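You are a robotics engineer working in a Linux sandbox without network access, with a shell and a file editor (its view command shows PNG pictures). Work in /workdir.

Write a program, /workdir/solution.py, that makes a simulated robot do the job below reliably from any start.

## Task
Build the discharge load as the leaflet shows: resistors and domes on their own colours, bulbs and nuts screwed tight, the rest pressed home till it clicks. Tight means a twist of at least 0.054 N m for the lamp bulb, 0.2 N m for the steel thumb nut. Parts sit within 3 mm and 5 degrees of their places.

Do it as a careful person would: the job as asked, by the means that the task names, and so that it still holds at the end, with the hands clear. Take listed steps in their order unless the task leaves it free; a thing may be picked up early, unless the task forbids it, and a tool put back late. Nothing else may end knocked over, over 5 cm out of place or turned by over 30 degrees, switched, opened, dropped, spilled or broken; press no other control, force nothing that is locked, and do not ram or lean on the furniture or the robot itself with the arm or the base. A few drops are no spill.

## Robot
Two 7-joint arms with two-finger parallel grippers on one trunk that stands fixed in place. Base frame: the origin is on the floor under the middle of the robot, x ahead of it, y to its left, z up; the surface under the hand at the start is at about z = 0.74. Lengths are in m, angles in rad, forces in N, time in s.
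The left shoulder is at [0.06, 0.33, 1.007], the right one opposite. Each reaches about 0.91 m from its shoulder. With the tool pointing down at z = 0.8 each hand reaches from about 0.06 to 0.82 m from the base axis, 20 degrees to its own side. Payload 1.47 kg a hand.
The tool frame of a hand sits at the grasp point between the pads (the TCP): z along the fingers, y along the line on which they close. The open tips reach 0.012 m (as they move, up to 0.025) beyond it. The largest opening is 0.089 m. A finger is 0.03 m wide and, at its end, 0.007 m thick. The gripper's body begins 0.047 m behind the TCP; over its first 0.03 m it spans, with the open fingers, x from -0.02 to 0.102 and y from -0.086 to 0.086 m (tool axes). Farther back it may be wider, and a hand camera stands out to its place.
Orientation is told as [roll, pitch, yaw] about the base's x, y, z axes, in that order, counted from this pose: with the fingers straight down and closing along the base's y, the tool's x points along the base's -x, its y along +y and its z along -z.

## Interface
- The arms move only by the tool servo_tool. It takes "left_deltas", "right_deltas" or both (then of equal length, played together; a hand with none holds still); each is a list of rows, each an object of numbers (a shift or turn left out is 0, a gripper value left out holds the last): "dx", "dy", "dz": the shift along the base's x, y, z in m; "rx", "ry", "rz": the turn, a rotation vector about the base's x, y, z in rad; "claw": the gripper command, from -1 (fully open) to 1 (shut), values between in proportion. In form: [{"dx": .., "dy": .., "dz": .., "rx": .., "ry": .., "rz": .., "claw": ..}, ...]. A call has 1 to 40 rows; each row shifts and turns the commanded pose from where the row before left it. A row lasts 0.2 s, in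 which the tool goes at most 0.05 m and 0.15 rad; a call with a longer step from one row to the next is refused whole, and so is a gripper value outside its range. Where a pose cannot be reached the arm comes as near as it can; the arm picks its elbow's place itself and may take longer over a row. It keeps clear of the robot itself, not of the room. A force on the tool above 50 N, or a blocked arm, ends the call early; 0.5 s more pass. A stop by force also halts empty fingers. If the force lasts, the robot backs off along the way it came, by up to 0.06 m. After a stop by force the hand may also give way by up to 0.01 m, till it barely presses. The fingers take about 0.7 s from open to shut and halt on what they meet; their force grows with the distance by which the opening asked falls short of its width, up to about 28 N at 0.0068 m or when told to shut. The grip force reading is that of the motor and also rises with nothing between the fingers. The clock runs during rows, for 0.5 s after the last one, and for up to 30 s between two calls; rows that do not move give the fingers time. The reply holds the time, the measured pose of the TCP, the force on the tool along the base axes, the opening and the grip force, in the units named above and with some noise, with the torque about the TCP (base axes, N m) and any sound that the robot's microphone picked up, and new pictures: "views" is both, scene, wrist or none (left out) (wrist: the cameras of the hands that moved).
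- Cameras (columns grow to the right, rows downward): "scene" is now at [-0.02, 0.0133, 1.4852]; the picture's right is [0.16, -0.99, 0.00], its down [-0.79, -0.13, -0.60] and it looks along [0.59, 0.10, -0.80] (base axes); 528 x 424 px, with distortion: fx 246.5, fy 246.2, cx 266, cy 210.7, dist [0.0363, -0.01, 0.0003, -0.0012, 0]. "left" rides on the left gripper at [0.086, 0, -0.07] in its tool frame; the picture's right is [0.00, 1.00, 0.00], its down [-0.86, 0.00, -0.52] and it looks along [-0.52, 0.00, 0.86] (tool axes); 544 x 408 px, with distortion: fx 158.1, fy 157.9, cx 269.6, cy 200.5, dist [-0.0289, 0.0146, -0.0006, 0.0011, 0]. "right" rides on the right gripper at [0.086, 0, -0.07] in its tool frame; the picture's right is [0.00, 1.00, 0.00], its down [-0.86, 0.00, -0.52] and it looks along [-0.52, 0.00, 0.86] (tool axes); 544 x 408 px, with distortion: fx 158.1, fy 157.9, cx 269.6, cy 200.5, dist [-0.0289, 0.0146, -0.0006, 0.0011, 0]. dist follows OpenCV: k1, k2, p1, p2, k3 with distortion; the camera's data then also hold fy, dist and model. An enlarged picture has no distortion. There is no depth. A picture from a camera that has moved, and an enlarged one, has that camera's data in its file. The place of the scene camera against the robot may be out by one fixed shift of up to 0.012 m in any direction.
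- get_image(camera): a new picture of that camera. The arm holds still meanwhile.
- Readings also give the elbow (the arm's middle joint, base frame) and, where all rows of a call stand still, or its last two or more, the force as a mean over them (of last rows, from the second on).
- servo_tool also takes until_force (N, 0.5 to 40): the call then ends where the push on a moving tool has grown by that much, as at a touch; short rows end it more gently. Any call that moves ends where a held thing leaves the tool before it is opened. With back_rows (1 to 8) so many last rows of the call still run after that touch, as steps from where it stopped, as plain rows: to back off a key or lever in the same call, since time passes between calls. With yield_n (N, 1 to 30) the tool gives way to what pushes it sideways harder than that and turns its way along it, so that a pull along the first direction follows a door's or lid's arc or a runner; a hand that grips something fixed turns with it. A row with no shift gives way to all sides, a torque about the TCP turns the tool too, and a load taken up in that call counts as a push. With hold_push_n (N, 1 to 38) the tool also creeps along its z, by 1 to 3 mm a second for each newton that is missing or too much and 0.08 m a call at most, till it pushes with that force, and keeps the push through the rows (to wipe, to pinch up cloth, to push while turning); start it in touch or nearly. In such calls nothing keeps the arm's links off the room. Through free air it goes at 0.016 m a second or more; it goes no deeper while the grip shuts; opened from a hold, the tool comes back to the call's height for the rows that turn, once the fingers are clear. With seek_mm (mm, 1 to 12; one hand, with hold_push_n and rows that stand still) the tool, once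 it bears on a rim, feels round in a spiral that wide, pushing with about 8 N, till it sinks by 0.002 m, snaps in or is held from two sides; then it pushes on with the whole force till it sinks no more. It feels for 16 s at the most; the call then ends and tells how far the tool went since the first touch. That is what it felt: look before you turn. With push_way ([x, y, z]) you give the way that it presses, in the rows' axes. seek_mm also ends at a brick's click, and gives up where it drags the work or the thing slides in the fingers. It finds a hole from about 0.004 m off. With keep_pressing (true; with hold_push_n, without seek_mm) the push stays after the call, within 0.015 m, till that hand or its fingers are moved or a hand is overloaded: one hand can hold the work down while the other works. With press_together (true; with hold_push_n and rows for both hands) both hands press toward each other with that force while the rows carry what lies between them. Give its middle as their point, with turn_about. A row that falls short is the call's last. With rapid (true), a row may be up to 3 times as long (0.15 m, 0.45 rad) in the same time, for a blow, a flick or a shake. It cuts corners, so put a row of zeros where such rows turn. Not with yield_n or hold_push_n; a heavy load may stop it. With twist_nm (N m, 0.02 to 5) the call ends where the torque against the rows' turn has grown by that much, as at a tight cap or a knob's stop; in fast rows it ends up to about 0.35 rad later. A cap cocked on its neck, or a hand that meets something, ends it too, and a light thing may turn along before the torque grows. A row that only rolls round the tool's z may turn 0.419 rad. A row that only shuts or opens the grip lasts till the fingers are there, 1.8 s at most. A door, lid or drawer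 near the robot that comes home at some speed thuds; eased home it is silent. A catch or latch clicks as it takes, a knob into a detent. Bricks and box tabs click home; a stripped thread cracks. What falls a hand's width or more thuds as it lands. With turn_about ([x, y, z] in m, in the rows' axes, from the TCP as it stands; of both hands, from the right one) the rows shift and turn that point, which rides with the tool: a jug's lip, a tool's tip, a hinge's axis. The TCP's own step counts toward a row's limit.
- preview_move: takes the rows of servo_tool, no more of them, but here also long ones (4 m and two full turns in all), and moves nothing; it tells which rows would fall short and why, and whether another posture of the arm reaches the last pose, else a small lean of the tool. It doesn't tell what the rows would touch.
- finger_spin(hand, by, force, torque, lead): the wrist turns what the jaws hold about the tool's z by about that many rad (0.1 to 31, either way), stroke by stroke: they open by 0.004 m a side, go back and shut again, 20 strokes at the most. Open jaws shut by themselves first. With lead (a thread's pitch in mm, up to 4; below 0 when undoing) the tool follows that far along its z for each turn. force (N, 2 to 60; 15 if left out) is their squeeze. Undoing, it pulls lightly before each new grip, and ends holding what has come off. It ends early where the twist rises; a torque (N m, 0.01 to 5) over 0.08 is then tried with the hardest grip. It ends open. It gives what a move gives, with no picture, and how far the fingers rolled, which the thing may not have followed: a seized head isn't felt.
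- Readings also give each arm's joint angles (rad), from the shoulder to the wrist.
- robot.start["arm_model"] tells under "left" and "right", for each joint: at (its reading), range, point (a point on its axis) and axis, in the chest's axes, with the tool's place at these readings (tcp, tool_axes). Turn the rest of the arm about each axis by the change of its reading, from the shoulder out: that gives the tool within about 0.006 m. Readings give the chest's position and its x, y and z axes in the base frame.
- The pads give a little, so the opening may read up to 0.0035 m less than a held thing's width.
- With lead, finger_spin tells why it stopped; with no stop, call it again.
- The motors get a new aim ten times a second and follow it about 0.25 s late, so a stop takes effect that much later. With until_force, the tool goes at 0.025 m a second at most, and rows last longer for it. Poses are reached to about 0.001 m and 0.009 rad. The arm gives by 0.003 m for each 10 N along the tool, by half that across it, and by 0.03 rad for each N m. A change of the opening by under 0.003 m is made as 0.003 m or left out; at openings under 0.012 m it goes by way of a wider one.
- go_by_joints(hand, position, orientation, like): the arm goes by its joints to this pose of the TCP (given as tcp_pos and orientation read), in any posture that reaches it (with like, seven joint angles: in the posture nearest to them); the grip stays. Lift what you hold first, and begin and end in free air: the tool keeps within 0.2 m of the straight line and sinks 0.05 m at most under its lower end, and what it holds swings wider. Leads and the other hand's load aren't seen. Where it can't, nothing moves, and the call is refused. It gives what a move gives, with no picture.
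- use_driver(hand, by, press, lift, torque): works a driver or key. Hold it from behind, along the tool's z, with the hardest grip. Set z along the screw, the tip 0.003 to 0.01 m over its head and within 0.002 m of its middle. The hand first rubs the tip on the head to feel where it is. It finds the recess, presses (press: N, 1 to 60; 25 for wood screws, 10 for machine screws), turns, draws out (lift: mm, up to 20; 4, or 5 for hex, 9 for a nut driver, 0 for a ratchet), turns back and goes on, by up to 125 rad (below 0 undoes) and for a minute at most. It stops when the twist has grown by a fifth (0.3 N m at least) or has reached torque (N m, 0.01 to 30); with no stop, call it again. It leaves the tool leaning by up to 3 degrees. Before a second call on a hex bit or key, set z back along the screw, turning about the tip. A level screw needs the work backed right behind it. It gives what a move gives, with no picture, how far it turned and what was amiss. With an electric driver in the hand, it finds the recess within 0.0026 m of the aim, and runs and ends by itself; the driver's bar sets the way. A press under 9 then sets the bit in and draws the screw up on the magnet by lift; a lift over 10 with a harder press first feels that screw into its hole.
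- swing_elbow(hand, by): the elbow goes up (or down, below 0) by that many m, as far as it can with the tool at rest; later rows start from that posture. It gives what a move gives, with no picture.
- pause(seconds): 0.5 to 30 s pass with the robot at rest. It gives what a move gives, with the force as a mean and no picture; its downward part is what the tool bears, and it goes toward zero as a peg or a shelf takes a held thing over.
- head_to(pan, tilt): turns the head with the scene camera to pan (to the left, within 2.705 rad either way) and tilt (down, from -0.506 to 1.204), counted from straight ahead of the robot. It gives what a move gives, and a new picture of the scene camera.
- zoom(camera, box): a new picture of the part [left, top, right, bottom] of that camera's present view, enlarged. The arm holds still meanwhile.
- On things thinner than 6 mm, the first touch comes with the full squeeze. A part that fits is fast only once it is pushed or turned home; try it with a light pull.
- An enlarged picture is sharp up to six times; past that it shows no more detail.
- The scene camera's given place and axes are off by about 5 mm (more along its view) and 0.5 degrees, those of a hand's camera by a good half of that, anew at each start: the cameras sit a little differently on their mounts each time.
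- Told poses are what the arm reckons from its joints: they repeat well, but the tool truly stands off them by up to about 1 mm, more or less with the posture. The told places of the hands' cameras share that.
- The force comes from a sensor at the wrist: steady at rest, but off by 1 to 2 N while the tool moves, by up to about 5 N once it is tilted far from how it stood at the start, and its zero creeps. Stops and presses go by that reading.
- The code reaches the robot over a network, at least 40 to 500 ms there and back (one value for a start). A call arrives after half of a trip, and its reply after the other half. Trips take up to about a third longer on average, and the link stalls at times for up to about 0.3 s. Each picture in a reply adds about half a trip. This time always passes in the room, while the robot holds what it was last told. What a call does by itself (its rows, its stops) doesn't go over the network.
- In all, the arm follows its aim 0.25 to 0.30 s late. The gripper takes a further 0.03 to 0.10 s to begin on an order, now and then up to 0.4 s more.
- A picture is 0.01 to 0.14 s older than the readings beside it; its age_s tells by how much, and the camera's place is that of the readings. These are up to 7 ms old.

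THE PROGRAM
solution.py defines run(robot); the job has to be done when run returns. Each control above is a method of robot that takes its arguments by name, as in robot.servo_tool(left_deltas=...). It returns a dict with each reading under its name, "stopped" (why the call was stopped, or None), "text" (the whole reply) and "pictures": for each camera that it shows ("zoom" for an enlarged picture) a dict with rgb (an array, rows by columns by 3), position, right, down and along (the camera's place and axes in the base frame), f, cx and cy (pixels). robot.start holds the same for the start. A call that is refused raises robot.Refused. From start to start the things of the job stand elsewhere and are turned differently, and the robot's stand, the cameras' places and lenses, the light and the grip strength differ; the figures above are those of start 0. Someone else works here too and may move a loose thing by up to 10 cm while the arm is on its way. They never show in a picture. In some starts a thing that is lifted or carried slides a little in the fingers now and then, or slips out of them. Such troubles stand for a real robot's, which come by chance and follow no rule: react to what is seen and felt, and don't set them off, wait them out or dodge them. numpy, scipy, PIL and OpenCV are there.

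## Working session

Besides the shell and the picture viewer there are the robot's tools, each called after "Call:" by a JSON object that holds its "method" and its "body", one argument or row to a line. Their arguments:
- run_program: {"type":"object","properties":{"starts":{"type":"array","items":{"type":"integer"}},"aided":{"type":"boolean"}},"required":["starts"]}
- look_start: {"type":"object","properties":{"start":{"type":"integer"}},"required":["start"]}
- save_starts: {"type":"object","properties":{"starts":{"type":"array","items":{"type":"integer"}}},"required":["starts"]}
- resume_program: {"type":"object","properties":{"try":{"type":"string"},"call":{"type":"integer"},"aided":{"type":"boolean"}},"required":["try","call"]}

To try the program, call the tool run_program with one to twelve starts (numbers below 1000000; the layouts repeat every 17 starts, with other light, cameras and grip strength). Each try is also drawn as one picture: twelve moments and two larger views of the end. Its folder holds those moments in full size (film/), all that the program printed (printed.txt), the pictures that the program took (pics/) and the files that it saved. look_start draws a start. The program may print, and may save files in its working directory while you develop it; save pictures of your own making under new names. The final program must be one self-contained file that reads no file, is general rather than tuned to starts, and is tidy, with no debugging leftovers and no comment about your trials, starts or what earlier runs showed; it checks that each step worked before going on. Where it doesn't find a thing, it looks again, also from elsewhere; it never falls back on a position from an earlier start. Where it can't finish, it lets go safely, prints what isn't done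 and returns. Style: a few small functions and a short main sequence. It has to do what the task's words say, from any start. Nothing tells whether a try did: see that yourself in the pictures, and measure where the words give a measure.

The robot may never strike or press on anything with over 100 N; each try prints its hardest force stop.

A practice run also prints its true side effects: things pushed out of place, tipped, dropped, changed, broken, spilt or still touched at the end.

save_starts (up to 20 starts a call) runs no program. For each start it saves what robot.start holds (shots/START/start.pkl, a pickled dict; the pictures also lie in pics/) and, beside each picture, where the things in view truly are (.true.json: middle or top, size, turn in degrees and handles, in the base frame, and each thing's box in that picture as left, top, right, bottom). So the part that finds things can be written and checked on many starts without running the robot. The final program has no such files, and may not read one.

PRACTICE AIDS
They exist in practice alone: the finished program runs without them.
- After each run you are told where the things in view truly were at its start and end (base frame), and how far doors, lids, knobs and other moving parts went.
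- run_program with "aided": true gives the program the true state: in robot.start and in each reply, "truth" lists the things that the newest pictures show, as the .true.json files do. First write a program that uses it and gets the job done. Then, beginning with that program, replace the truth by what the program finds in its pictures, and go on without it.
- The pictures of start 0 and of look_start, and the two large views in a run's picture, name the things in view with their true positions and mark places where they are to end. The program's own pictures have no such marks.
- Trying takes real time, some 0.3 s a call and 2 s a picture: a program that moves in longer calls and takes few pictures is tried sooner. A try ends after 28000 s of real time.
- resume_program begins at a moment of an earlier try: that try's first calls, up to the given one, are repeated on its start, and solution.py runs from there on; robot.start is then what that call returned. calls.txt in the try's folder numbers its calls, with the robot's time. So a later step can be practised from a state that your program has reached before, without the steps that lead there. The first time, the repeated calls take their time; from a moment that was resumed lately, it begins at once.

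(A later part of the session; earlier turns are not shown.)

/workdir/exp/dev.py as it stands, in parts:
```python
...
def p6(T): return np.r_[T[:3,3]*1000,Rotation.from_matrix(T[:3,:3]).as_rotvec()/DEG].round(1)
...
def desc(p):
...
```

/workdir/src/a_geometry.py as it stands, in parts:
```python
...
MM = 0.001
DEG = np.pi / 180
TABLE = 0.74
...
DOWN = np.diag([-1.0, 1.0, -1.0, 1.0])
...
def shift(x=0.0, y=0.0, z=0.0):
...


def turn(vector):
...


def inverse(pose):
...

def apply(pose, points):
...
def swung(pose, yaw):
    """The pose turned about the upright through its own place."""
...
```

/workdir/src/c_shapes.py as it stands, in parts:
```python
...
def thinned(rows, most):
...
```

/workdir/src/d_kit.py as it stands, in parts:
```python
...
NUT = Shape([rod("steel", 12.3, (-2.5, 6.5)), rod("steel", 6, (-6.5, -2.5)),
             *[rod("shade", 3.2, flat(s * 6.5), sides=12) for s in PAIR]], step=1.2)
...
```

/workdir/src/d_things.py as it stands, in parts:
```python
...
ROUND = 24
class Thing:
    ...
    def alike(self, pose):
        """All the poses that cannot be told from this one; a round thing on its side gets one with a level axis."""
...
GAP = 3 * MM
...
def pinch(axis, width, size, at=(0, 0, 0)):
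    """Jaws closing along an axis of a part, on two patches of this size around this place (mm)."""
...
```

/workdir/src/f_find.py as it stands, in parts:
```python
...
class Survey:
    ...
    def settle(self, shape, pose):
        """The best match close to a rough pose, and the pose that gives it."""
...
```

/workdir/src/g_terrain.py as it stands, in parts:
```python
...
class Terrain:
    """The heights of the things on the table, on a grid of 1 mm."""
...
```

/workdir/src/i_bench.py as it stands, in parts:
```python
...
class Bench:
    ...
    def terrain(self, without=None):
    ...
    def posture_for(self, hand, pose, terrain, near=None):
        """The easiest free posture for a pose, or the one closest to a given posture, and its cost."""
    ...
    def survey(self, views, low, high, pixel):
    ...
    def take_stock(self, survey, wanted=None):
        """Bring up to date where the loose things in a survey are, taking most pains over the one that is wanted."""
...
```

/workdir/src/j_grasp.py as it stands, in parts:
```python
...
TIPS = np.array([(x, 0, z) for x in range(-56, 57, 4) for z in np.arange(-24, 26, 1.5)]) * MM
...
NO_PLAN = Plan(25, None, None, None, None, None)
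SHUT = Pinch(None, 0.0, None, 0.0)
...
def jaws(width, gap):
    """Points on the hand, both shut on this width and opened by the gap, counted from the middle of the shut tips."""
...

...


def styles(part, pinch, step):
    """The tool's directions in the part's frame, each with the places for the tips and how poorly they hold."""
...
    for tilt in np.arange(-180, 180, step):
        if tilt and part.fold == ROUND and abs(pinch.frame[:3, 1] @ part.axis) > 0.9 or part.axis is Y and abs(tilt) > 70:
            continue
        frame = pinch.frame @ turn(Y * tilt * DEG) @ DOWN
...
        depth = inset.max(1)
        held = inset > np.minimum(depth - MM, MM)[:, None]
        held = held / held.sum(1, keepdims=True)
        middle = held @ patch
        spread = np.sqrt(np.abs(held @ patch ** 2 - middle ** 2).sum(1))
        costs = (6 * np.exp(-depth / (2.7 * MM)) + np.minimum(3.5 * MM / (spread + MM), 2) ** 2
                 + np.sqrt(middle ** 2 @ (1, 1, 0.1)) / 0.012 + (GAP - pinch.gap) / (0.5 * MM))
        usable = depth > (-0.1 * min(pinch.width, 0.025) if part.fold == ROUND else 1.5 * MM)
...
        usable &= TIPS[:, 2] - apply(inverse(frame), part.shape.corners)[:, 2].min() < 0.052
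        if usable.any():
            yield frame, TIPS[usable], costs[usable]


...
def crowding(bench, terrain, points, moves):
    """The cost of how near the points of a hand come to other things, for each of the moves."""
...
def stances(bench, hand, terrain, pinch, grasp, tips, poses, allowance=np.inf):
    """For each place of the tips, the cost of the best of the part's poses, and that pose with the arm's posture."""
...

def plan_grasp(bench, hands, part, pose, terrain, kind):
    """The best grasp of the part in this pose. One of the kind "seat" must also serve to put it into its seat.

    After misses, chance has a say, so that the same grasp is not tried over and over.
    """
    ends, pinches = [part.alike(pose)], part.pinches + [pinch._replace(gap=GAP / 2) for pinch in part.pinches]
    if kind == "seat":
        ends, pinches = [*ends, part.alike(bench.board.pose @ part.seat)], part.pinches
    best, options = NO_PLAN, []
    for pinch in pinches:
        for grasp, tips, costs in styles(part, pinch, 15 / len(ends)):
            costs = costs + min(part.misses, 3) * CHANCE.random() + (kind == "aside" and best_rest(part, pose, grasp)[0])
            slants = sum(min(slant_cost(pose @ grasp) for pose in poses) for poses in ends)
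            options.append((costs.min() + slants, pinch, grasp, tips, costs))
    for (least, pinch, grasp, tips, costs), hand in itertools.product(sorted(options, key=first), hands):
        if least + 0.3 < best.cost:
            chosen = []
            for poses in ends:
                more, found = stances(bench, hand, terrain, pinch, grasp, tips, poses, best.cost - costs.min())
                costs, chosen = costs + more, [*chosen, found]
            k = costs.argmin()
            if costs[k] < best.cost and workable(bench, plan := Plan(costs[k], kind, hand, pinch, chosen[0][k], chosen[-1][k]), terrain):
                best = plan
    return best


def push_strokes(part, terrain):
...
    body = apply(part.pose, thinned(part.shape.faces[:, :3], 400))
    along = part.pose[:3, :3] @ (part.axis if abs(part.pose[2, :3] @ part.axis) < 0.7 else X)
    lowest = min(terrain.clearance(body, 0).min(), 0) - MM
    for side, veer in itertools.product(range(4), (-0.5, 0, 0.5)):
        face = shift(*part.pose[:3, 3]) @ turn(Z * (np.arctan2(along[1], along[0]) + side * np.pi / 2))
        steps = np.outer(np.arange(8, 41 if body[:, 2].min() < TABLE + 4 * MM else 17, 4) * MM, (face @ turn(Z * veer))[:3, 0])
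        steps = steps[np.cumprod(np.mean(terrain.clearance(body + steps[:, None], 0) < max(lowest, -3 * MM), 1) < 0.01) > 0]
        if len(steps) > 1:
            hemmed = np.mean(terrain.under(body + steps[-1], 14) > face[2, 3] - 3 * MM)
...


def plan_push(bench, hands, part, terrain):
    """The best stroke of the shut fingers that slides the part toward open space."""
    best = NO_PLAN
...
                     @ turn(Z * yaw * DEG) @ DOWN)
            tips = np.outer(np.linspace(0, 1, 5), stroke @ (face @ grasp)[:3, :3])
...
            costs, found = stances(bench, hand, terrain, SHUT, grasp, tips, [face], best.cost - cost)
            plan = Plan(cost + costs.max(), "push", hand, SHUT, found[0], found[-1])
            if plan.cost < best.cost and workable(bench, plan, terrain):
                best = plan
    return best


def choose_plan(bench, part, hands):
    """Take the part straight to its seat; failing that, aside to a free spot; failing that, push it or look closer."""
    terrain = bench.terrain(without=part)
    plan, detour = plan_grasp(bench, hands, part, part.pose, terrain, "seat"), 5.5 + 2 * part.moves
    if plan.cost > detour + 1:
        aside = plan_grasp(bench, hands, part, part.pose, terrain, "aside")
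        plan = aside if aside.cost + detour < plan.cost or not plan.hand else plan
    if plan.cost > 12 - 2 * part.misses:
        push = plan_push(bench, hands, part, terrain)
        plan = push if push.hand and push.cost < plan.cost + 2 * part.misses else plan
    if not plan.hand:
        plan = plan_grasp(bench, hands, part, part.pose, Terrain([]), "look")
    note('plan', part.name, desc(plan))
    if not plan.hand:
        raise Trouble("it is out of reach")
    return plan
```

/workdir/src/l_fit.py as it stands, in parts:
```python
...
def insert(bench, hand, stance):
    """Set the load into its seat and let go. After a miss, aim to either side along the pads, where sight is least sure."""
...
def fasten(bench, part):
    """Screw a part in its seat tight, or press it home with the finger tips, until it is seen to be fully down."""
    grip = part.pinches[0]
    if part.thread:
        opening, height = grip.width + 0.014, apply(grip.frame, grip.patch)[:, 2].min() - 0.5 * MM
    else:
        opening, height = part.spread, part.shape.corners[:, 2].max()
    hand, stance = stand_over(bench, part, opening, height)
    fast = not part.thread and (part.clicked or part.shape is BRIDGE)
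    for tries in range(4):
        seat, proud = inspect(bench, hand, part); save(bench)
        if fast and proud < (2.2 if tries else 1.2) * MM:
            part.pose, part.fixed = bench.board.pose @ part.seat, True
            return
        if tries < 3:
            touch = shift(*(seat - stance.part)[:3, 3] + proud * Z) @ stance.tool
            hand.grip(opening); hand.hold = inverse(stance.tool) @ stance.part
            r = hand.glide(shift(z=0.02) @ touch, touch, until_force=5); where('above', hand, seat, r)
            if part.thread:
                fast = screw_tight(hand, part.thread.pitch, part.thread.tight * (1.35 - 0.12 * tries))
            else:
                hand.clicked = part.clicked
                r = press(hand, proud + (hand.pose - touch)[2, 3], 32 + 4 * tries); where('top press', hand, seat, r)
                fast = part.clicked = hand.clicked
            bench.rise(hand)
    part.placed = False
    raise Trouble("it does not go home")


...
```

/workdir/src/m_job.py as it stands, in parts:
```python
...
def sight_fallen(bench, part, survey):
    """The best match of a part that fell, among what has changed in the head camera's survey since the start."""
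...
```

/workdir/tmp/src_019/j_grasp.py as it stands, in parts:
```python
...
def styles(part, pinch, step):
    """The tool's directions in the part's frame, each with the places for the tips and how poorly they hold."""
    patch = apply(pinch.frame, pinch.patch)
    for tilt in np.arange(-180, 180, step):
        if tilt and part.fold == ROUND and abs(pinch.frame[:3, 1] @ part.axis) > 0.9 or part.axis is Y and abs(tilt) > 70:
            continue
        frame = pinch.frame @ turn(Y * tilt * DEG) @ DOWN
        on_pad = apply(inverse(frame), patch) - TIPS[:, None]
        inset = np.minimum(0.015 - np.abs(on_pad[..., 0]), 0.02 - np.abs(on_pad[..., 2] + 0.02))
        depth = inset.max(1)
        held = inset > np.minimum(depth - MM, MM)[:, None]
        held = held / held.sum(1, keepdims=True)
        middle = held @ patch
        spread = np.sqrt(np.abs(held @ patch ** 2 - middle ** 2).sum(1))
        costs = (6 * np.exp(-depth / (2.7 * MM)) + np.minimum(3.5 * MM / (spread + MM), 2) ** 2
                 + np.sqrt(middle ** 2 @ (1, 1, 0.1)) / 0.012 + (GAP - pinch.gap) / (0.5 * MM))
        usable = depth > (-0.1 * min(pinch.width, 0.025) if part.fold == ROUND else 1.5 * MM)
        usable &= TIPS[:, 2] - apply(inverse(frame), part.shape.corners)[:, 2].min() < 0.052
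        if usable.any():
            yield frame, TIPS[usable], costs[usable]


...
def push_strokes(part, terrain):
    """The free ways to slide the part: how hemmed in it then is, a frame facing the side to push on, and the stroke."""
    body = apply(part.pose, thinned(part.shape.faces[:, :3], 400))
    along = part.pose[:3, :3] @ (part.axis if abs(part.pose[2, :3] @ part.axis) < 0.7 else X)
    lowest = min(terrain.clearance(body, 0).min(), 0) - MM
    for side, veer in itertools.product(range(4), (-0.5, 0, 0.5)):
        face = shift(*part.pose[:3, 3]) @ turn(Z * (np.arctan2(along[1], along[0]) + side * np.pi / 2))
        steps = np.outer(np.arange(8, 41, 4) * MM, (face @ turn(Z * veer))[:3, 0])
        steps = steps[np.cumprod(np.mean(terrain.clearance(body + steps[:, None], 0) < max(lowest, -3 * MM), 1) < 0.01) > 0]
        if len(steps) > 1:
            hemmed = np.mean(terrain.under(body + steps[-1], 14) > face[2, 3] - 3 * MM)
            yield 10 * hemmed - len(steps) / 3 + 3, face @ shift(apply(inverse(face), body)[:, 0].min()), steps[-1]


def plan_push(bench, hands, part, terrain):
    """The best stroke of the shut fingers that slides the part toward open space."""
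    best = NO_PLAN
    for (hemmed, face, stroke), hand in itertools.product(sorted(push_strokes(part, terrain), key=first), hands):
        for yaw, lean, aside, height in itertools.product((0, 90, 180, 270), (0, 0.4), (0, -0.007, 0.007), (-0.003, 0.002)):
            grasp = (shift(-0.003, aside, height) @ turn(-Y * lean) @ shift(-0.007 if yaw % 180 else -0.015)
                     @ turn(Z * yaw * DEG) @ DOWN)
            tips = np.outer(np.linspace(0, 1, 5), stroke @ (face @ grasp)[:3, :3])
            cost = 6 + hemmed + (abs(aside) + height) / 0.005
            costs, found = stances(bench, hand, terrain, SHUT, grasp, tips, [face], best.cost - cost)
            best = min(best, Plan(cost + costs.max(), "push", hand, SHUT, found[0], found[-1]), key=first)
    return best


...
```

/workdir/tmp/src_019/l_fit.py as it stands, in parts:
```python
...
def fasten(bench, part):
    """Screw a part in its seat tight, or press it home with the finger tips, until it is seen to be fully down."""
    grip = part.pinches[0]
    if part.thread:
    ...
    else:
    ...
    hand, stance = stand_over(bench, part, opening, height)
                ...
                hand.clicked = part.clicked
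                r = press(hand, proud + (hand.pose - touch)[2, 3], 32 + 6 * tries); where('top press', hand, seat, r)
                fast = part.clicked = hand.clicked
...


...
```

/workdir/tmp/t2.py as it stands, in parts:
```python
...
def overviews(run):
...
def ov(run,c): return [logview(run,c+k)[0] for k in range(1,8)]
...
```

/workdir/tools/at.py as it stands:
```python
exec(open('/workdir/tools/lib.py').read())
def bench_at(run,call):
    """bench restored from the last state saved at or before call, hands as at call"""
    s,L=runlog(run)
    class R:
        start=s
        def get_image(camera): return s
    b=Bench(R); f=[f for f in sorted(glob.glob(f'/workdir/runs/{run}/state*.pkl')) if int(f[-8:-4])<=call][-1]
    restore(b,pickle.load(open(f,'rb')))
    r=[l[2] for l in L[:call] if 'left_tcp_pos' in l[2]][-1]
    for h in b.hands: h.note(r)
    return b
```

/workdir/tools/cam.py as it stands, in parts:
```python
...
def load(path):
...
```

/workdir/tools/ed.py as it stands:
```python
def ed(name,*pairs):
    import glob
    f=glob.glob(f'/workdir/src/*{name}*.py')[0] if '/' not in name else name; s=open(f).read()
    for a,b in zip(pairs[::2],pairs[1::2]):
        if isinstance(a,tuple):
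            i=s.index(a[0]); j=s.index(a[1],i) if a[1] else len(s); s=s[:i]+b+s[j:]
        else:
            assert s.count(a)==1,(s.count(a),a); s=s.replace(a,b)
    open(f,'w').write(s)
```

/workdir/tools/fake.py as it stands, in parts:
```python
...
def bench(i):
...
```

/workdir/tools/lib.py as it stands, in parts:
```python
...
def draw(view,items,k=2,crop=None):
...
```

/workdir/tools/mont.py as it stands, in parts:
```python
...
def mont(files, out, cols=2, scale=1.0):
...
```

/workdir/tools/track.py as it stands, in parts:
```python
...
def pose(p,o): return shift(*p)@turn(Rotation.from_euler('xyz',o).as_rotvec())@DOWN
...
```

View /workdir/tmp/a.png

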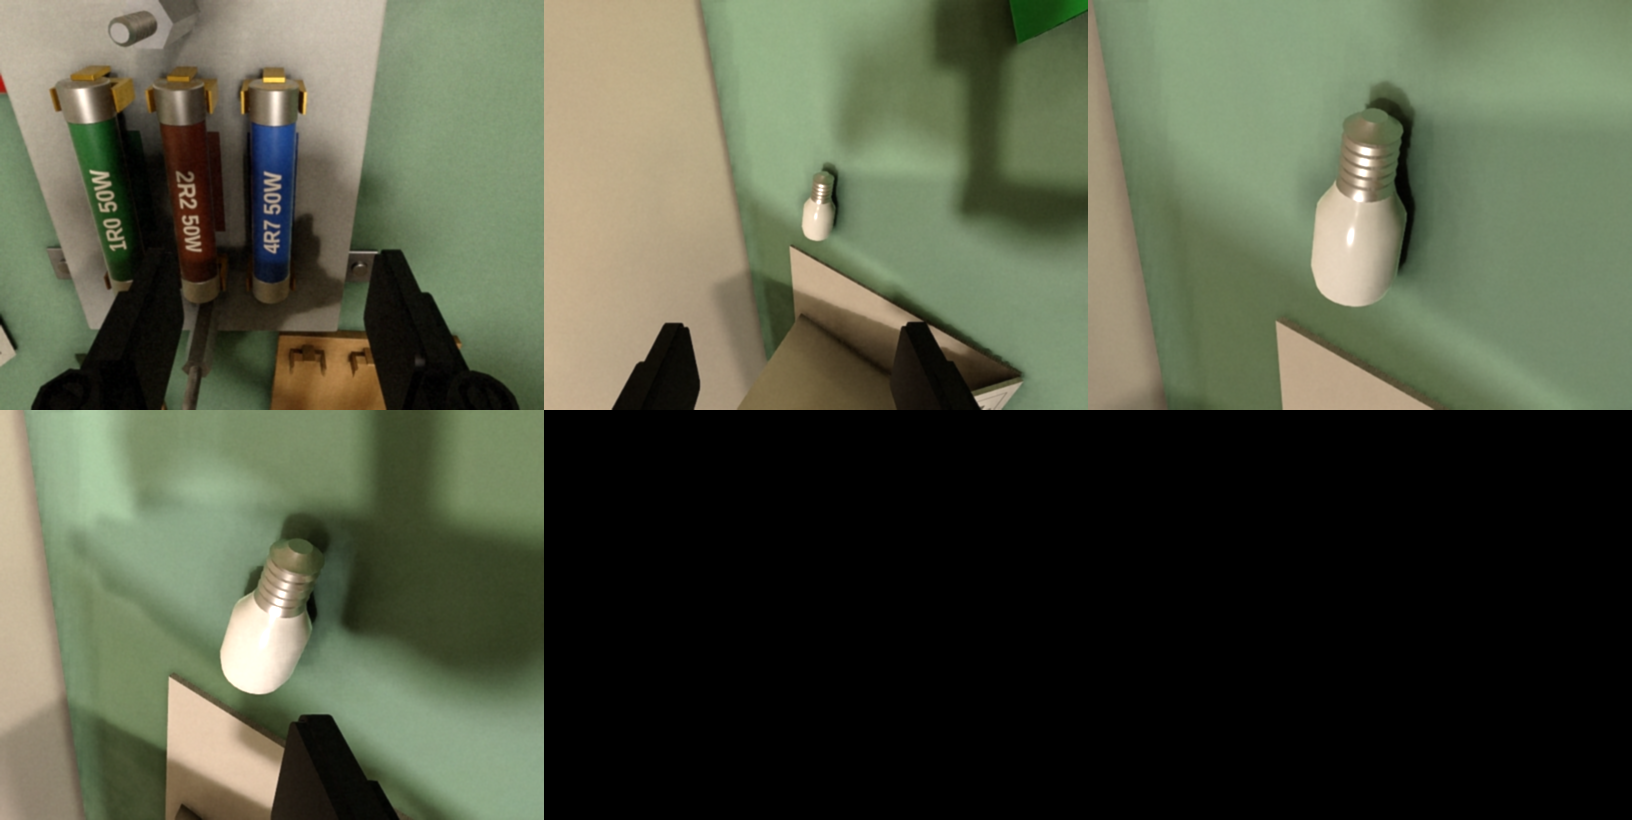

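```bash
cd /workdir && cat > tmp/e.py <<'EOF'
import sys; sys.path.insert(0,'tools')
from ed import ed
ed('j_grasp',
'''def styles(part, pinch, step):''','''def on_pads(points):
    """How far each point lies within the outline of the pads, for each place of the tips."""
    x, _, z = np.moveaxis(points - TIPS[:, None], 2, 0)
    return np.minimum(0.015 - np.abs(x), 0.02 - np.abs(z + 0.02))


def styles(part, pinch, step):''',
'''    patch = apply(pinch.frame, pinch.patch)
''','''    patch, body = apply(pinch.frame, pinch.patch), part.shape.faces[:, :3]
    wider = thinned(body[np.abs(apply(inverse(pinch.frame), body)[:, 1]) > pinch.width / 2 + MM], 150)
''',
'''        on_pad = apply(inverse(frame), patch) - TIPS[:, None]
        inset = np.minimum(0.015 - np.abs(on_pad[..., 0]), 0.02 - np.abs(on_pad[..., 2] + 0.02))
''','''        inset = on_pads(apply(inverse(frame), patch))
''',
'''        usable &= TIPS[:, 2] - apply''','''        usable &= np.all(on_pads(apply(inverse(frame), wider)) < -MM, axis=1)
        usable &= TIPS[:, 2] - apply''',
'''            yield 10 * hemmed - len(steps) / 3 + 3, face @ shift(apply(inverse(face), body)[:, 0].min()), steps[-1]''',
'''            cost = 9 + 10 * hemmed - len(steps) / 3 + 60 * steps[-1, 0] * (face[0, 3] > 0.8)
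            yield cost, face @ shift(apply(inverse(face), body)[:, 0].min()), steps[-1]''',
'''"""The free ways to slide the part: how hemmed in it then is, a frame facing the side to push on, and the stroke."""''',
'''"""The free ways to slide the part, each as its cost, a frame facing the side to push on, and the stroke."""''',
('''    for (hemmed, face, stroke), hand in''','''            costs, found = stances(bench, hand, terrain, SHUT'''),
'''    for (least, face, stroke), hand in itertools.product(sorted(push_strokes(part, terrain), key=first), hands):
        for yaw, lean, aside, height in itertools.product((0, 90, 180, 270), (0, 0.4, -0.65), (0, -7, 7), (-3, 2)):
            back = GAP + max(0, -np.tan(lean)) * part.shape.thickness / 2
            grasp = (shift(-back, aside * MM, height * MM) @ turn(-Y * lean) @ shift(-0.007 if yaw % 180 else -0.015)
                     @ turn(Z * yaw * DEG) @ DOWN)
            tips = np.outer(np.linspace(0, 1, 5), stroke @ (face @ grasp)[:3, :3])
            cost = least + (abs(aside) + height) / 5
''')
ed('l_fit','32 + 6 * tries','32 + 4 * tries')
EOF
python tmp/e.py; cat > tmp/t7.py <<'EOF'
exec(open('tools/at.py').read())
note=print
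for run,call,i in (('021_start53',170,3),('021_start51',219,4),('021_start53',574,3)):
    b=bench_at(run,call); p=b.parts[i]; t=b.terrain(without=p)
    if call==574: p.pose=shift(0.962-p.pose[0,3])@p.pose
    print(p6(p.pose))
    for kind in ('seat','aside'):
        t0=time.time(); print(desc(plan_grasp(b,b.hands,p,p.pose,t,kind)),time.time()-t0)
    t0=time.time(); print(desc(plan_push(b,b.hands,p,t)),time.time()-t0)
EOF
python tmp/t7.py
```

```text
[ 902.42 -310.69  750.77  -63.37   72.41   63.87]
NONE 0.8146390914916992
aside 11.7 r w14+3.0 tilt -30/-30 skew -0.50 hold [-24.   0.  25.] 2.5372185707092285
NONE 2.856799840927124
[ 890.82 -185.77  751.62  -17.96   89.27   17.82]
NONE 0.7474188804626465
aside 4.1 r w22+3.0 tilt 44/44 skew -0.00 hold [-15.   0.  12.] 1.1305158138275146
NONE 3.0554821491241455
[ 962.   -309.37  751.68  -70.59   65.96   65.81]
NONE 0.7773141860961914
NONE 2.0518691539764404
NONE 2.919339179992676
```

```bash
cd /workdir && cat > tmp/t7.py <<'EOF'
exec(open('tools/at.py').read())
note=print
b=bench_at('021_start53',170); p=b.parts[3]; t=b.terrain(without=p); h=b.hands[1]
print(p6(b.leaflet.pose))
for least,face,stroke in push_strokes(p,t):
    out=[]
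    for yaw,lean in itertools.product((0,90,180,270),(0,.4,-.65)):
        back = GAP + max(0, -np.tan(lean)) * p.shape.thickness / 2
        grasp = (shift(-back, 0,0) @ turn(-Y * lean) @ shift(-0.007 if yaw % 180 else -0.015)@ turn(Z * yaw * DEG) @ DOWN)
        f=face@grasp
        c=b.posture_for(h,f@shift(z=-0.024),t)[0]
        if c<np.inf: out.append((yaw,lean,round(float(c),1),crowding(b,t,apply(f,jaws(0.,0.)),np.outer([0,1],stroke)).round(1).tolist()))
    print(round(least,1),p6(face)[[0,1,5]],stroke*1000,out)
EOF
python tmp/t7.py
```

```text
[781.5 -41.9 790.    0.    0.    0. ]
10.4 [ 899.12 -335.48   82.42] [23.64 32.27  0.  ] []
10.2 [ 899.12 -335.48   82.42] [ 3.17 23.79  0.  ] []
9.6 [ 899.12 -335.48   82.42] [-10.07  26.13   0.  ] []
6.7 [ 913.31 -312.14  172.42] [-32.27  23.64   0.  ] []
3.6 [ 913.31 -312.14  172.42] [-39.65   5.28   0.  ] []
3.8 [ 913.31 -312.14  172.42] [-37.33 -14.38   0.  ] []
4.6 [ 905.9  -284.51  -97.58] [-23.64 -32.27   0.  ] []
5.7 [ 905.9  -284.51  -97.58] [ -5.28 -39.65   0.  ] []
6.9 [ 905.9  -284.51  -97.58] [ 14.38 -37.33   0.  ] []
7.9 [ 891.52 -309.24   -7.58] [ 32.27 -23.64   0.  ] []
8.4 [ 891.52 -309.24   -7.58] [39.65 -5.28  0.  ] []
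8.2 [ 891.52 -309.24   -7.58] [37.33 14.38  0.  ] []
```

```bash
cd /workdir && cat > tmp/t7.py <<'EOF'
exec(open('tools/at.py').read())
b=bench_at('021_start53',170); h=b.hands[1]; t=Terrain([])
for lean in (0,15,30,37,45,52,60,68):
    row=[]
    for yaw in (0,45,90,135,180,225,270,315):
        best=0
        for x in np.arange(0.7,1.1,0.01):
            f=shift(x,-0.31,0.75)@turn(-Y*lean*DEG)@turn(Z*yaw*DEG)@DOWN@shift(z=-0.024)
            if b.posture_for(h,f,t)[0]<np.inf: best=x
        row.append(round(float(best),2))
    print(lean,row)
import json
for i in range(17):
    T=json.load(open(glob.glob(f'shots/{i}/pics/*scene*.true.json')[0])); T=T['things'] if isinstance(T,dict) else T
    print(i,[(x['name'][-6:],np.round(x['centre'][:2],2).tolist()) for x in T if 'centre' in x and min(np.hypot(x['centre'][0]-.06,x['centre'][1]-s) for s in (-.33,.33))>0.77])
EOF
python tmp/t7.py
```

```text
0 [0.78, 0.78, 0.78, 0.78, 0.78, 0.78, 0.78, 0.78]
15 [0.85, 0.85, 0.85, 0.85, 0.85, 0.85, 0.85, 0.85]
30 [0.9, 0.9, 0.9, 0.9, 0.9, 0.9, 0.9, 0.9]
37 [0.92, 0.92, 0.92, 0.92, 0.92, 0.92, 0.92, 0.92]
45 [0.94, 0.94, 0.94, 0.94, 0.94, 0.94, 0.94, 0.94]
52 [0.95, 0.95, 0.95, 0.95, 0.95, 0.95, 0.95, 0.95]
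60 [0.95, 0.95, 0.95, 0.95, 0.95, 0.95, 0.95, 0.95]
68 [0.94, 0.93, 0.0, 0.0, 0.0, 0.0, 0.0, 0.94]
0 [('p bulb', [0.89, -0.18])]
1 [('p dome', [0.85, -0.25])]
2 [('p bulb', [0.9, -0.31])]
3 [('e fuse', [0.84, -0.33])]
4 []
5 [('p dome', [0.84, -0.19])]
6 [('k plug', [0.88, -0.4])]
7 []
8 [('k plug', [0.84, -0.42]), ('p dome', [0.91, -0.22])]
9 [('mb nut', [0.86, -0.38])]
10 [('p dome', [0.84, -0.52])]
11 [('p dome', [0.89, -0.16]), ('mb nut', [0.88, -0.27])]
12 [('p dome', [0.9, -0.32])]
13 [('mb nut', [0.83, -0.21])]
14 [('e fuse', [0.89, -0.23]), ('p bulb', [0.9, -0.28])]
15 [('p dome', [0.91, -0.26]), ('p bulb', [0.83, -0.41]), ('k plug', [0.84, -0.32])]
16 [(' guard', [0.9, 0.34]), ('mb nut', [0.84, -0.32]), ('e fuse', [0.83, -0.23])]
```

```bash
cd /workdir && cat > tmp/e.py <<'EOF'
import sys; sys.path.insert(0,'tools')
from ed import ed
ed('j_grasp',
'(0, 0.4, -0.65)','(0, 0.4)',
'''            back = GAP + max(0, -np.tan(lean)) * part.shape.thickness / 2
''','','shift(-back,','shift(-GAP,')
EOF
python tmp/e.py; cat tmp/pl.py; (python tmp/pl.py 0 1 2 3 4 5 6 7 8 > tmp/o1 2>&1 &  python tmp/pl.py 9 10 11 12 13 14 15 16 > tmp/o2 2>&1; wait); cat tmp/o1 tmp/o2
```

```text
exec(open('/workdir/tools/fake.py').read())
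for i in map(int,sys.argv[1:]):
    b=bench(i); out=[]; t0=time.time(); n=0
    for part in b.parts:
        t=time.time(); seat=b.board.pose@part.seat
        try: p=choose_plan(b,part,b.hands)
        except Trouble: p=NO_PLAN
        n+=p.kind!='seat'
        if p.cost>6: print(i,part.name,part.pose[:3,3],desc(p),f'{time.time()-t:.0f}s',flush=True)
        part.pose=seat
    print(i,'total',round(time.time()-t0),'indirect',n)
0 total 45 indirect 1
1 green dome [ 0.85 -0.25  0.76] seat 7.5 r w37+3.0 tilt -27/68 skew 0.26 hold [ 8.  0. 20.] 4s
1 total 46 indirect 2
2 bulb [ 0.9  -0.31  0.75] aside 9.2 r w14+3.0 tilt 30/30 skew -0.50 hold [-28.   0.  23.] 3s
2 link plug [ 0.62 -0.27  0.75] aside 11.4 r w40+1.5 tilt -15/-15 skew -0.00 hold [12. -0. 21.] 3s
2 total 36 indirect 2
3 green resistor [0.55 0.21 0.75] seat 6.7 l w18+3.0 tilt -17/-8 skew -0.26 hold [12. -0. 23.] 13s
3 total 51 indirect 2
4 bulb [ 0.66 -0.17  0.75] aside 9.4 r w52+3.0 tilt 0/0 skew -0.00 hold [ 4.  0. 21.] 9s
4 total 42 indirect 3
5 link plug [ 0.6  -0.12  0.75] seat 6.4 r w32+3.0 tilt -38/53 skew 0.00 hold [ 2.  0. 34.] 1s
5 total 40 indirect 1
6 bulb [ 0.53 -0.34  0.76] seat 7.1 r w22+3.0 tilt 45/-45 skew -0.00 hold [ 3. -0. 33.] 4s
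6 total 42 indirect 2
7 total 38 indirect 2
8 total 34 indirect 1
9 total 42 indirect 3
10 total 47 indirect 2
11 total 38 indirect 2
12 total 40 indirect 2
13 relay [ 0.58 -0.27  0.75] seat 7.3 r w28+3.0 tilt -30/60 skew 0.00 hold [ 3.  0. 41.] 2s
13 total 38 indirect 1
14 bulb [ 0.9  -0.28  0.75] aside 7.7 r w14+3.0 tilt -47/-47 skew -0.26 hold [ 1.  0. 32.] 3s
14 fuse [ 0.89 -0.23  0.75] aside 21.0 r w14+1.5 tilt 41/41 skew -0.50 hold [-28.   0.  19.] 6s
14 total 44 indirect 4
15 bulb [ 0.56 -0.21  0.75] aside 10.6 l w52+3.0 tilt 30/30 skew 0.00 hold [-16.  -0.  22.] 10s
15 red dome [ 0.91 -0.26  0.76] seat 9.3 r w37+3.0 tilt -47/52 skew 0.50 hold [-8.  0. 36.] 4s
15 total 48 indirect 3
16 fan guard [0.9  0.34 0.75] seat 6.4 l w59+3.0 tilt 38/38 skew 0.00 hold [-14.  -0.  22.] 3s
16 total 34 indirect 2
```

```bash
cd /workdir && cat tools/fake.py; cat > tmp/t7.py <<'EOF'
exec(open('/workdir/tools/fake.py').read())
ims=[]
for i in (14,2,11,15,16,8):
    b=bench(i); t=b.terrain()
    im=np.uint8(np.clip((t.heights-TABLE)/0.04,0,1)**.5*255)[::-1,::-1]
    cv2.putText(im:=np.ascontiguousarray(im[100:850,350:1500]),str(i),(10,60),0,2,255,3)
    ims.append(cv2.resize(np.dstack([im]*3),None,fx=.5,fy=.5,interpolation=cv2.INTER_AREA))
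    if i==14: print(p6(b.leaflet.pose),[(p.name,p6(p.pose)) for p in b.parts if p.pose[0,3]>.8])
mont(ims,'tmp/a.png',3)
EOF
python tmp/t7.py
```

```text
exec(open('/workdir/tools/lib.py').read())
import json
class R:
    def __init__(s,i): s.start=pickle.load(open(f'/workdir/shots/{i}/start.pkl','rb'))
    def get_image(s,camera): return s.start
def truth(i): return json.load(open(f'/workdir/shots/{i%17}/pics/000_scene.true.json'))['things']
def match(th,tr):
    w=th.name.split(); c=[np.array(t['centre']) for t in tr if t['name'].endswith(w[-1]) and w[0] in t['name']]
    return min(c,key=lambda c:np.linalg.norm(c[:2]-th.pose[:2,3])) if c and th.pose is not None else None
def bench(i):
    b=Bench(R(i)); b.mat,poses=pickle.load(open(f'/workdir/tmp/lay{i}.pkl','rb')); tr=truth(i)
    for t,p in zip(b.things,poses): t.pose=p
    P=[(t.pose[:2,3],match(t,tr)[:2]) for t in b.parts if match(t,tr) is not None and 'bridge' not in t.name]
    A=np.linalg.lstsq(np.array([[*a,1] for a,_ in P]),np.array([c for _,c in P]),rcond=None)[0]
    for t in b.things:
        if t.pose is None: continue
        t.pose=t.levelled(t.pose); m=match(t,tr)
        t.pose[:2,3]=np.r_[t.pose[:2,3],1]@A
        if m is not None and np.linalg.norm(m[:2]-t.pose[:2,3])<0.04: t.pose[:3,3]=m
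    b.mat[1,1]=(np.r_[0.55,b.mat[1,1],1]@A)[1]
    for h in b.hands: h.pose=PARKED[h.name]
    for h in b.hands*2: h.posture=b.posture_for(h,h.pose,b.terrain())[1]
    return b
[820.73  24.27 790.     0.    -0.    -2.89] [('bulb', array([ 897.  , -276.  ,  751.  ,  -48.25,   80.31,   48.25])), ('fuse', array([ 894., -231.,  747.,    0.,    0.,   56.]))]
```

View /workdir/tmp/a.png

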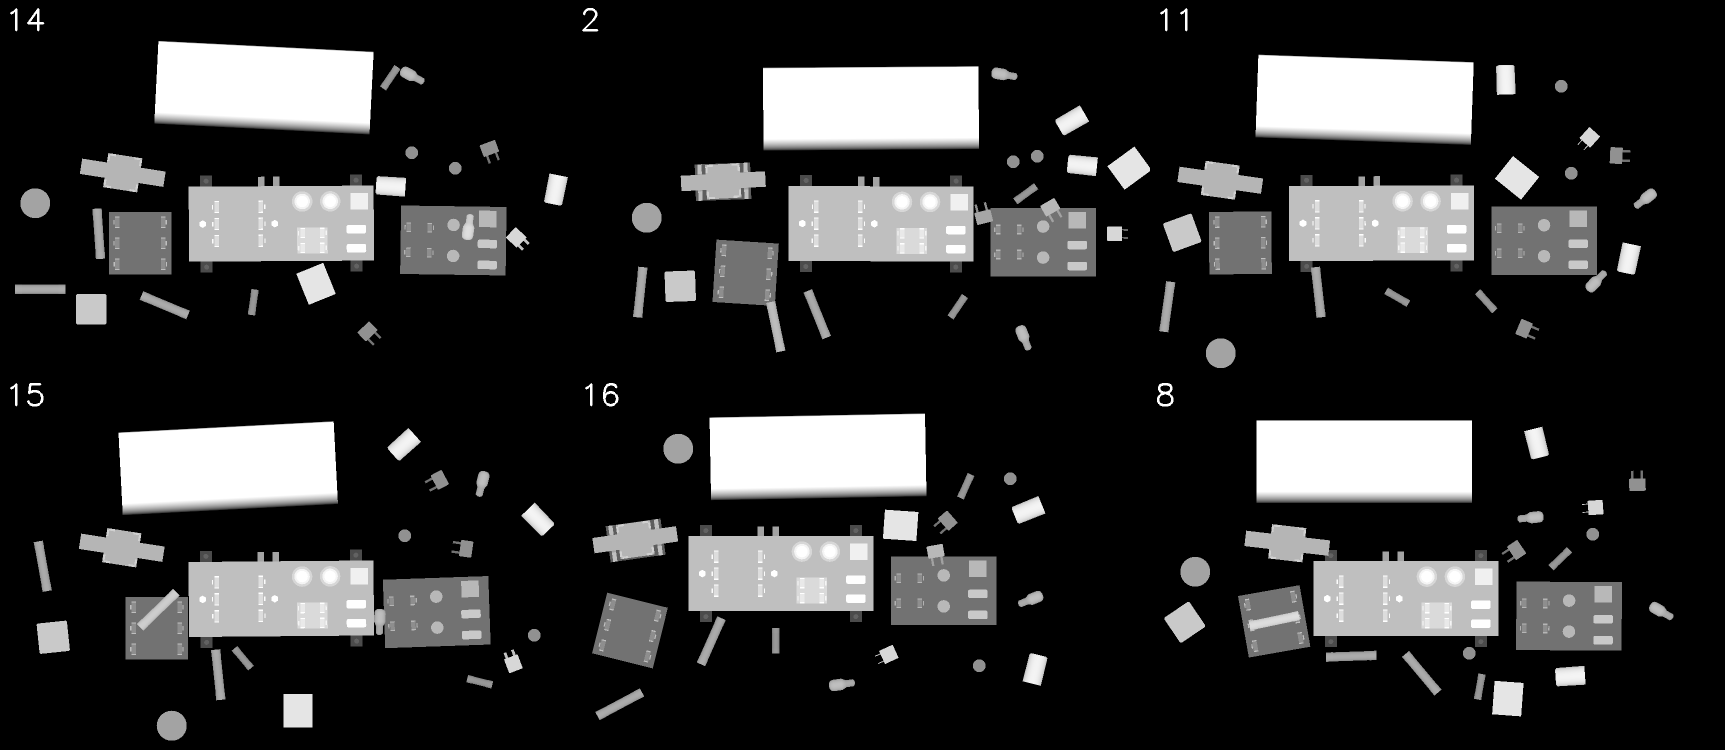

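```bash
cd /workdir && cat > tmp/e.py <<'EOF'
import sys; sys.path.insert(0,'tools')
from ed import ed
ed('j_grasp',
'(GAP - pinch.gap) / (0.5 * MM))','3 * (pinch.gap != GAP))',
'def plan_grasp(bench, hands, part, pose, terrain, kind):','def plan_grasp(bench, hands, part, pose, terrain, kind, pinches=None):',
('''    ends, pinches = [part.alike(pose)]''','''    best, options = NO_PLAN'''),
'''    ends = [part.alike(pose)] + [part.alike(bench.board.pose @ part.seat)] * (kind == "seat")
''',
'    for pinch in pinches:\n','    for pinch in pinches or part.pinches:\n',
'def push_strokes(','''def plan_aside(bench, hands, part, terrain):
    """The best grasp that takes the part to a free spot. A round one may be pinched askew: the jaws turn it straight."""
    narrow = [pinch._replace(gap=GAP / 2) for pinch in part.pinches]
    plans = [plan_grasp(bench, hands, part, part.pose, terrain, "aside", part.pinches + narrow)]
    if plans[0].cost > 6 and part.fold == ROUND:
        wide = [part.pinches[0]._replace(gap=GAP + 0.45 * part.shape.radius)]
        plans += [plan_grasp(bench, hands, part, swung(part.pose, yaw), terrain, "aside", wide) for yaw in (-0.55, 0.55)]
    return min(plans, key=first)


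def push_strokes(''',
'aside = plan_grasp(bench, hands, part, part.pose, terrain, "aside")','aside = plan_aside(bench, hands, part, terrain)')
EOF
python tmp/e.py; (python tmp/pl.py 2 4 > tmp/o1 2>&1 &  python tmp/pl.py 14 15 > tmp/o2 2>&1; wait); cat tmp/o1 tmp/o2
```

```text
2 bulb [ 0.9  -0.31  0.75] aside 9.2 r w14+3.0 tilt 30/30 skew -0.50 hold [-28.   0.  23.] 5s
2 link plug [ 0.62 -0.27  0.75] aside 11.4 r w40+1.5 tilt -15/-15 skew -0.00 hold [12. -0. 21.] 3s
2 total 38 indirect 2
4 bulb [ 0.66 -0.17  0.75] aside 9.4 r w52+3.0 tilt 0/0 skew -0.00 hold [ 4.  0. 21.] 14s
4 total 48 indirect 3
14 bulb [ 0.9  -0.28  0.75] aside 7.7 r w14+3.0 tilt -47/-47 skew -0.26 hold [ 1.  0. 32.] 6s
14 fuse [ 0.89 -0.23  0.75] aside 21.0 r w14+1.5 tilt 41/41 skew -0.50 hold [-28.   0.  19.] 10s
14 total 51 indirect 4
15 bulb [ 0.56 -0.21  0.75] aside 10.6 l w52+3.0 tilt 30/30 skew 0.00 hold [-16.  -0.  22.] 15s
15 red dome [ 0.91 -0.26  0.76] seat 9.3 r w37+3.0 tilt -47/52 skew 0.50 hold [-8.  0. 36.] 5s
15 total 53 indirect 3
```

```bash
cd /workdir && cat > tmp/t7.py <<'EOF'
exec(open('/workdir/tools/fake.py').read())
for i,name in ((14,'fuse'),(2,'bulb')):
  b=bench(i); p=[p for p in b.parts if p.name==name and p.pose[0,3]>.8][0]
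  for q in b.parts:
    if q.name=='bulb' and q is not p: q.pose=None
  t=b.terrain(without=p)
  for yaw in (-1.1,-0.8,-.55,0,.3,.55,.8,1.1):
    print(yaw,[desc(plan_grasp(b,b.hands,p,swung(p.pose,yaw),t,'aside',[p.pinches[0]._replace(gap=g)])) for g in (GAP,0.015)])
EOF
python tmp/t7.py; ls shots/14/pics; python - <<'EOF'
import json
T=json.load(open('/workdir/shots/14/pics/000_scene.true.json'))['things']
print([x for x in T if 'leaf' in x['name'] or 'card' in x['name']], sorted({x['name'] for x in T}))
EOF
```

```text
-1.1 ['NONE', 'NONE']
-0.8 ['NONE', 'NONE']
-0.55 ['NONE', 'NONE']
0 ['NONE', 'NONE']
0.3 ['NONE', 'NONE']
0.55 ['aside 11.7 r w14+3.0 tilt 33/33 skew -0.26 hold [-12.  -0.  25.]', 'NONE']
0.8 ['aside 11.1 r w14+3.0 tilt 47/47 skew -0.26 hold [-8.  0. 29.]', 'aside 18.3 r w14+15.0 tilt 47/47 skew -0.26 hold [-8.  0. 32.]']
1.1 ['aside 6.2 r w14+3.0 tilt 45/45 skew 0.00 hold [-4.  0. 28.]', 'aside 9.2 r w14+15.0 tilt 45/45 skew 0.00 hold [-4.  0. 28.]']
-1.1 ['aside 4.2 r w22+3.0 tilt 45/45 skew 0.00 hold [-15.   0.  12.]', 'aside 12.9 r w22+15.0 tilt 47/47 skew -0.26 hold [-19.   0.  17.]']
-0.8 ['aside 5.1 r w22+3.0 tilt 45/45 skew 0.00 hold [-15.  -0.  12.]', 'aside 8.1 r w22+15.0 tilt 45/45 skew 0.00 hold [-15.  -0.  12.]']
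-0.55 ['aside 8.3 r w22+3.0 tilt -47/-47 skew -0.26 hold [23.  0. 11.]', 'aside 13.4 r w22+15.0 tilt -47/-47 skew -0.26 hold [23.  0. 12.]']
0 ['NONE', 'NONE']
0.3 ['NONE', 'NONE']
0.55 ['NONE', 'NONE']
0.8 ['NONE', 'NONE']
1.1 ['aside 12.5 r w22+3.0 tilt 33/33 skew -0.50 hold [-7.  0. 27.]', 'NONE']
000_left.json
000_left.png
000_left.true.json
000_right.json
000_right.png
000_right.true.json
000_scene.json
000_scene.png
000_scene.true.json
[] ['blue power resistor', 'brown power resistor', 'cartridge fuse', 'cooling fan', 'fan bridge', 'fan guard', 'green lamp dome', 'green power resistor', 'lamp bulb', 'link plug', 'red lamp dome', 'steel thumb nut']
```

```bash
cd /workdir && cat > tmp/t7.py <<'EOF'
exec(open('/workdir/tools/fake.py').read())
for i,name in ((14,'fuse'),):
  b=bench(i); p=[p for p in b.parts if p.name==name and p.pose[0,3]>.8][0]
  for q in b.parts:
    if q.name=='bulb' and q is not p: q.pose=None
  t=b.terrain(without=p)
  for yaw in (-30,-25,-20,-15,-10):
    q=pinch(Y,52,(0,3)); q=q._replace(frame=turn(Z*yaw*DEG))
    print(yaw,[desc(plan_grasp(b,b.hands,p,p.pose,t,'aside',[q._replace(gap=g)])) for g in (GAP,GAP/2)])
EOF
python tmp/t7.py
```

```text
-30 ['aside 15.2 r w52+3.0 tilt 58/58 skew -0.13 hold [-12.  -0.  24.]', 'aside 17.6 r w52+1.5 tilt 58/58 skew -0.13 hold [-16.  -0.  22.]']
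-25 ['NONE', 'NONE']
-20 ['NONE', 'NONE']
-15 ['NONE', 'NONE']
-10 ['NONE', 'NONE']
```

```bash
cd /workdir && awk -F'[][]' '$2>=705 && $2<=860' runs/021_start52/notes.txt | cut -c1-190 | grep -v "board\|inspect\|spin\|plan"; ls runs/021_start52/v07* runs/021_start52/v08[0-5]*; cat tmp/t6.py tmp/t2.py
```

```text
[707] refined thumb nut [ 680.7 -375.7  746.4   -0.     0.1   15.4] [0.58 0.62 0.61 0.66 0.83] TRUE mb nut d=[-0.7 -0.3 -0.4] tilt 0 yaw 130.0 own 0
[710] refined thumb nut [ 681.  -375.8  746.5   -0.1   -0.2   15.2] [0.54 0.6  0.56 0.62 0.83] TRUE mb nut d=[-1.  -0.2 -0.5] tilt 0 yaw 130.0 own 0
[712] at grasp [ 0.1 -0.3 -0.1 -0.1 -0.1  0. ] [-0.119  0.744  0.059  1.559 -0.059  0.846 -0.044] [-0.0806  0.7637  0.0094  1.5393 -0.0099  0.841  -0.0743]
[713] width 0.0244 0.0246
[715] stopped: go_by_joints stopped (right hand): the held thing left the tool; the commanded pose is now the measured one
[715] TROUBLE it slipped from the fingers
[715] ===== thumb nut 14
[725] search [ 589.6  147.6  782.    56.6   17.1 -136.7] 0.401
[733] refined thumb nut [604.4 146.7 769.8 -99.3  45.   95.2] [0.04 0.09 0.22 0.36 0.64] TRUE sistor d=[ -1.4 -75.7   9.2] tilt 2 yaw 90.0 own 92
[733] TROUBLE it does not look like that part
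[733] ===== thumb nut 14
[740] refined thumb nut [597.  134.8 775.5  -0.4  61.5   0.2] [0.01 0.04 0.31 0.51 0.64] TRUE sistor d=[  6.  -63.8   3.5] tilt 2 yaw 90.0 own 62
[740] TROUBLE the fingers cannot get at it
[740] ===== thumb nut 14
[750] search [580.1  -1.6 794.   66.   71.3 -66. ] 0.3216
[758] refined thumb nut [576.5  31.5 822.5   2.4  67.    4.6] [0.04 0.13 0.13 0.3  0.64] TRUE bridge d=[ 25.5  40.5 -10.5] tilt 0 yaw -90.0 own 67
[758] TROUBLE it does not look like that part
[758] ===== thumb nut 15
[768] search False 0.0
[768] search False 0.0
[772] search False 0.0
[775] search [ 644.  -434.7  750.     2.8  109.     0.1] 0.2461
[779] search [ 580.8 -198.7  750.   -52.8   52.2   79.1] 0.2954
[783] search [694.6 -56.6 746.5   0.    0.    8. ] 0.6335
[792] refined thumb nut [695.9 -57.3 746.9   0.3   0.1  14.2] [0.66 0.71 0.65 0.72 0.82] TRUE mb nut d=[ 0.1 -0.7 -0.9] tilt 0 yaw -140.0 own 0
[794] at grasp [-0.   0.5 -0.3 -0.  -0.1 -0.1] [ 0.442  0.934 -0.042  1.246 -0.023  0.843  0.443] [ 0.3954  0.9188  0.0338  1.2932 -0.1047  0.8133  0.4957]
[795] width 0.0244 0.0246
[799] inhand [-0.1  0.4 -0.   0.1  0.1  0. ] 0.5845 0.5845 TRUE mb nut d=[ 0.  -1.1 -0.8] tilt 1 yaw -91.0 own 0
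[802] inhand [-0.3  0.4 -0.3  0.1  0.3  0. ] 0.5808 0.5808 TRUE mb nut d=[-0.  -0.9 -1. ] tilt 1 yaw -91.0 own 0
[804] touch [-0.5  0.1  6.6  0.2 -0.  -0.1] [0.1 0.7 0.7] [-0.09 -0.01 -0.02] 0.0244 |
[815] above [ -0.2  -0.4   6.4   0.    0.1 165.1] [-0.1  0.8  0.7] [-0.13 -0.02  0.  ] 0.038 |
[824] ===== thumb nut 14
[827] NO WAY inf [ 744.2 -275.4  872.2  -88.1 -125.9  -22.5]
[838] refined thumb nut [ 682.5 -220.7  746.9   -0.1   -0.    20.3] [0.57 0.62 0.59 0.64 0.73] TRUE mb nut d=[-1.5 -1.3 -0.9] tilt 0 yaw 155.0 own 0
[843] refined thumb nut [ 680.3 -220.6  752.7   11.5   29.2  -49.1] [0.29 0.33 0.35 0.44 0.73] TRUE mb nut d=[ 0.7 -1.4 -6.7] tilt 0 yaw 155.0 own 30
[846] refined thumb nut [ 681.7 -222.   746.7    0.1   -0.   -50.3] [0.34 0.38 0.35 0.39 0.73] TRUE mb nut d=[-0.7 -0.  -0.7] tilt 0 yaw 155.0 own 0
[849] refined thumb nut [ 681.2 -220.7  745.5    0.8    1.   -76.4] [0.3  0.35 0.35 0.4  0.73] TRUE mb nut d=[-0.2 -1.3  0.5] tilt 0 yaw 155.0 own 1
[851] at grasp [-0.5  0.   0.6 -0.  -0.   0. ] [ 0.23   0.782 -0.042  1.499 -0.105  0.86   1.602] [ 0.2116  0.7897 -0.0041  1.4995 -0.1427  0.8541  1.6357]
[852] width 0.0244 0.0246
[858] inhand [-0.5  0.4 -0.4  0.1  0.3  0. ] 0.6866 0.6866 TRUE mb nut d=[-0.4 -0.7  0.8] tilt 1 yaw -69.0 own 0
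runs/021_start52/v0707.jpg
runs/021_start52/v0710.jpg
runs/021_start52/v0733.jpg
runs/021_start52/v0740.jpg
runs/021_start52/v0758.jpg
runs/021_start52/v0792.jpg
runs/021_start52/v0799.jpg
runs/021_start52/v0802.jpg
runs/021_start52/v0813.jpg
runs/021_start52/v0824.jpg
runs/021_start52/v0838.jpg
runs/021_start52/v0843.jpg
runs/021_start52/v0846.jpg
runs/021_start52/v0849.jpg
runs/021_start52/v0858.jpg
__name__='x'; exec(open('tmp/t2.py').read())
ims=[]
for run,c,ks in (('020_start53',119,[0]),('020_start53',872,[4,6]),('020_start53',1000,[7,9]),('020_start55',243,[11,12]),('020_start55',476,[13]),('020_start55',651,[14,15]),('020_start55',933,[15,16]),('020_start55',1234,[17,15])):
    b=bench_at(run,c); b.first_survey=b.survey(ov(run,overviews(run)[1]),*b.mat,MM); O=ov(run,c)
    for k in ks: b.parts[k].pose=None
    for k in ks:
        S=b.survey(O,*b.mat,MM); p=b.parts[k]; t=time.time(); s,p.pose=sight_fallen(b,p,S); print(run,c,p.name,round(s,2),p6(p.pose),round(time.time()-t))
        ims.append(draw(S.view,[(p.shape,p.pose)],2,(300,300)))
mont(ims,'tmp/a.png',5)
exec(open('tools/at.py').read())
def overviews(run):
    L=runlog(run)[1]; return [i+1 for i,l in enumerate(L) if l[0]=='head_to']
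def ov(run,c): return [logview(run,c+k)[0] for k in range(1,8)]
if __name__=='__main__':
  ims=[]
  for run,c in (('020_start53',880),('020_start55',1240)):
    o=overviews(run); print(o); c=max(x for x in o if x<c); b=bench_at(run,c)
    A,B=(overhead(ov(run,x),*b.mat,MM) for x in (o[1],c))
    d=np.linalg.norm(np.log(A.rgb+20)-np.log(B.rgb+20),axis=2)
    ims+=[np.uint8(np.clip(B.rgb,0,255))[...,::-1],np.uint8(np.clip(d*800,0,255))[...,None].repeat(3,2)]
  mont(ims,'tmp/a.png',2,0.8)
```

```bash
cd /workdir && cat > tmp/t8.py <<'EOF'
__name__='x'; exec(open('tmp/t2.py').read())
run='021_start52'; o=overviews(run); print(o); c=o[2]
b=bench_at(run,c); b.first_survey=b.survey(ov(run,o[1]),*b.mat,MM); O=ov(run,c)
S=b.survey(O,*b.mat,MM); p,q=b.parts[14:16]; print(p.pose is None,p6(q.pose))
true=[T6(681,-222,746.5,0,0,0),T6(696,-58,746.5,0,0,0)]
print('raw',[S.settle(NUT,t)[0] for t in true])
b.take_stock(S,p); print([(x.score,x.pose is not None and p6(x.pose)) for x in (p,q)])
p.pose=None; s,pose=sight_fallen(b,p,S); print(s,p6(pose),[S.settle(NUT,t)[0] for t in true])
im=draw(S.view,[(NUT,t) for t in true+[pose]],2,(1300,500)); cv2.imwrite('tmp/a.png',im)
EOF
python tmp/t8.py
```

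```text
[6, 54, 718, 743, 761]
True [694.97 -56.59 746.52   0.     0.    -2.  ]
raw [np.float32(0.63170916), np.float32(0.008264537)]
[(np.float32(0.64386827), array([ 685.77, -221.13,  746.52,    0.  ,    0.  ,   12.  ])), (np.float32(0.000461795), False)]
0.40096790471972643 [ 589.58  147.58  782.     56.62   17.14 -136.69] [np.float64(0.6253373247533625), np.float64(0.00024350730564503165)]
```

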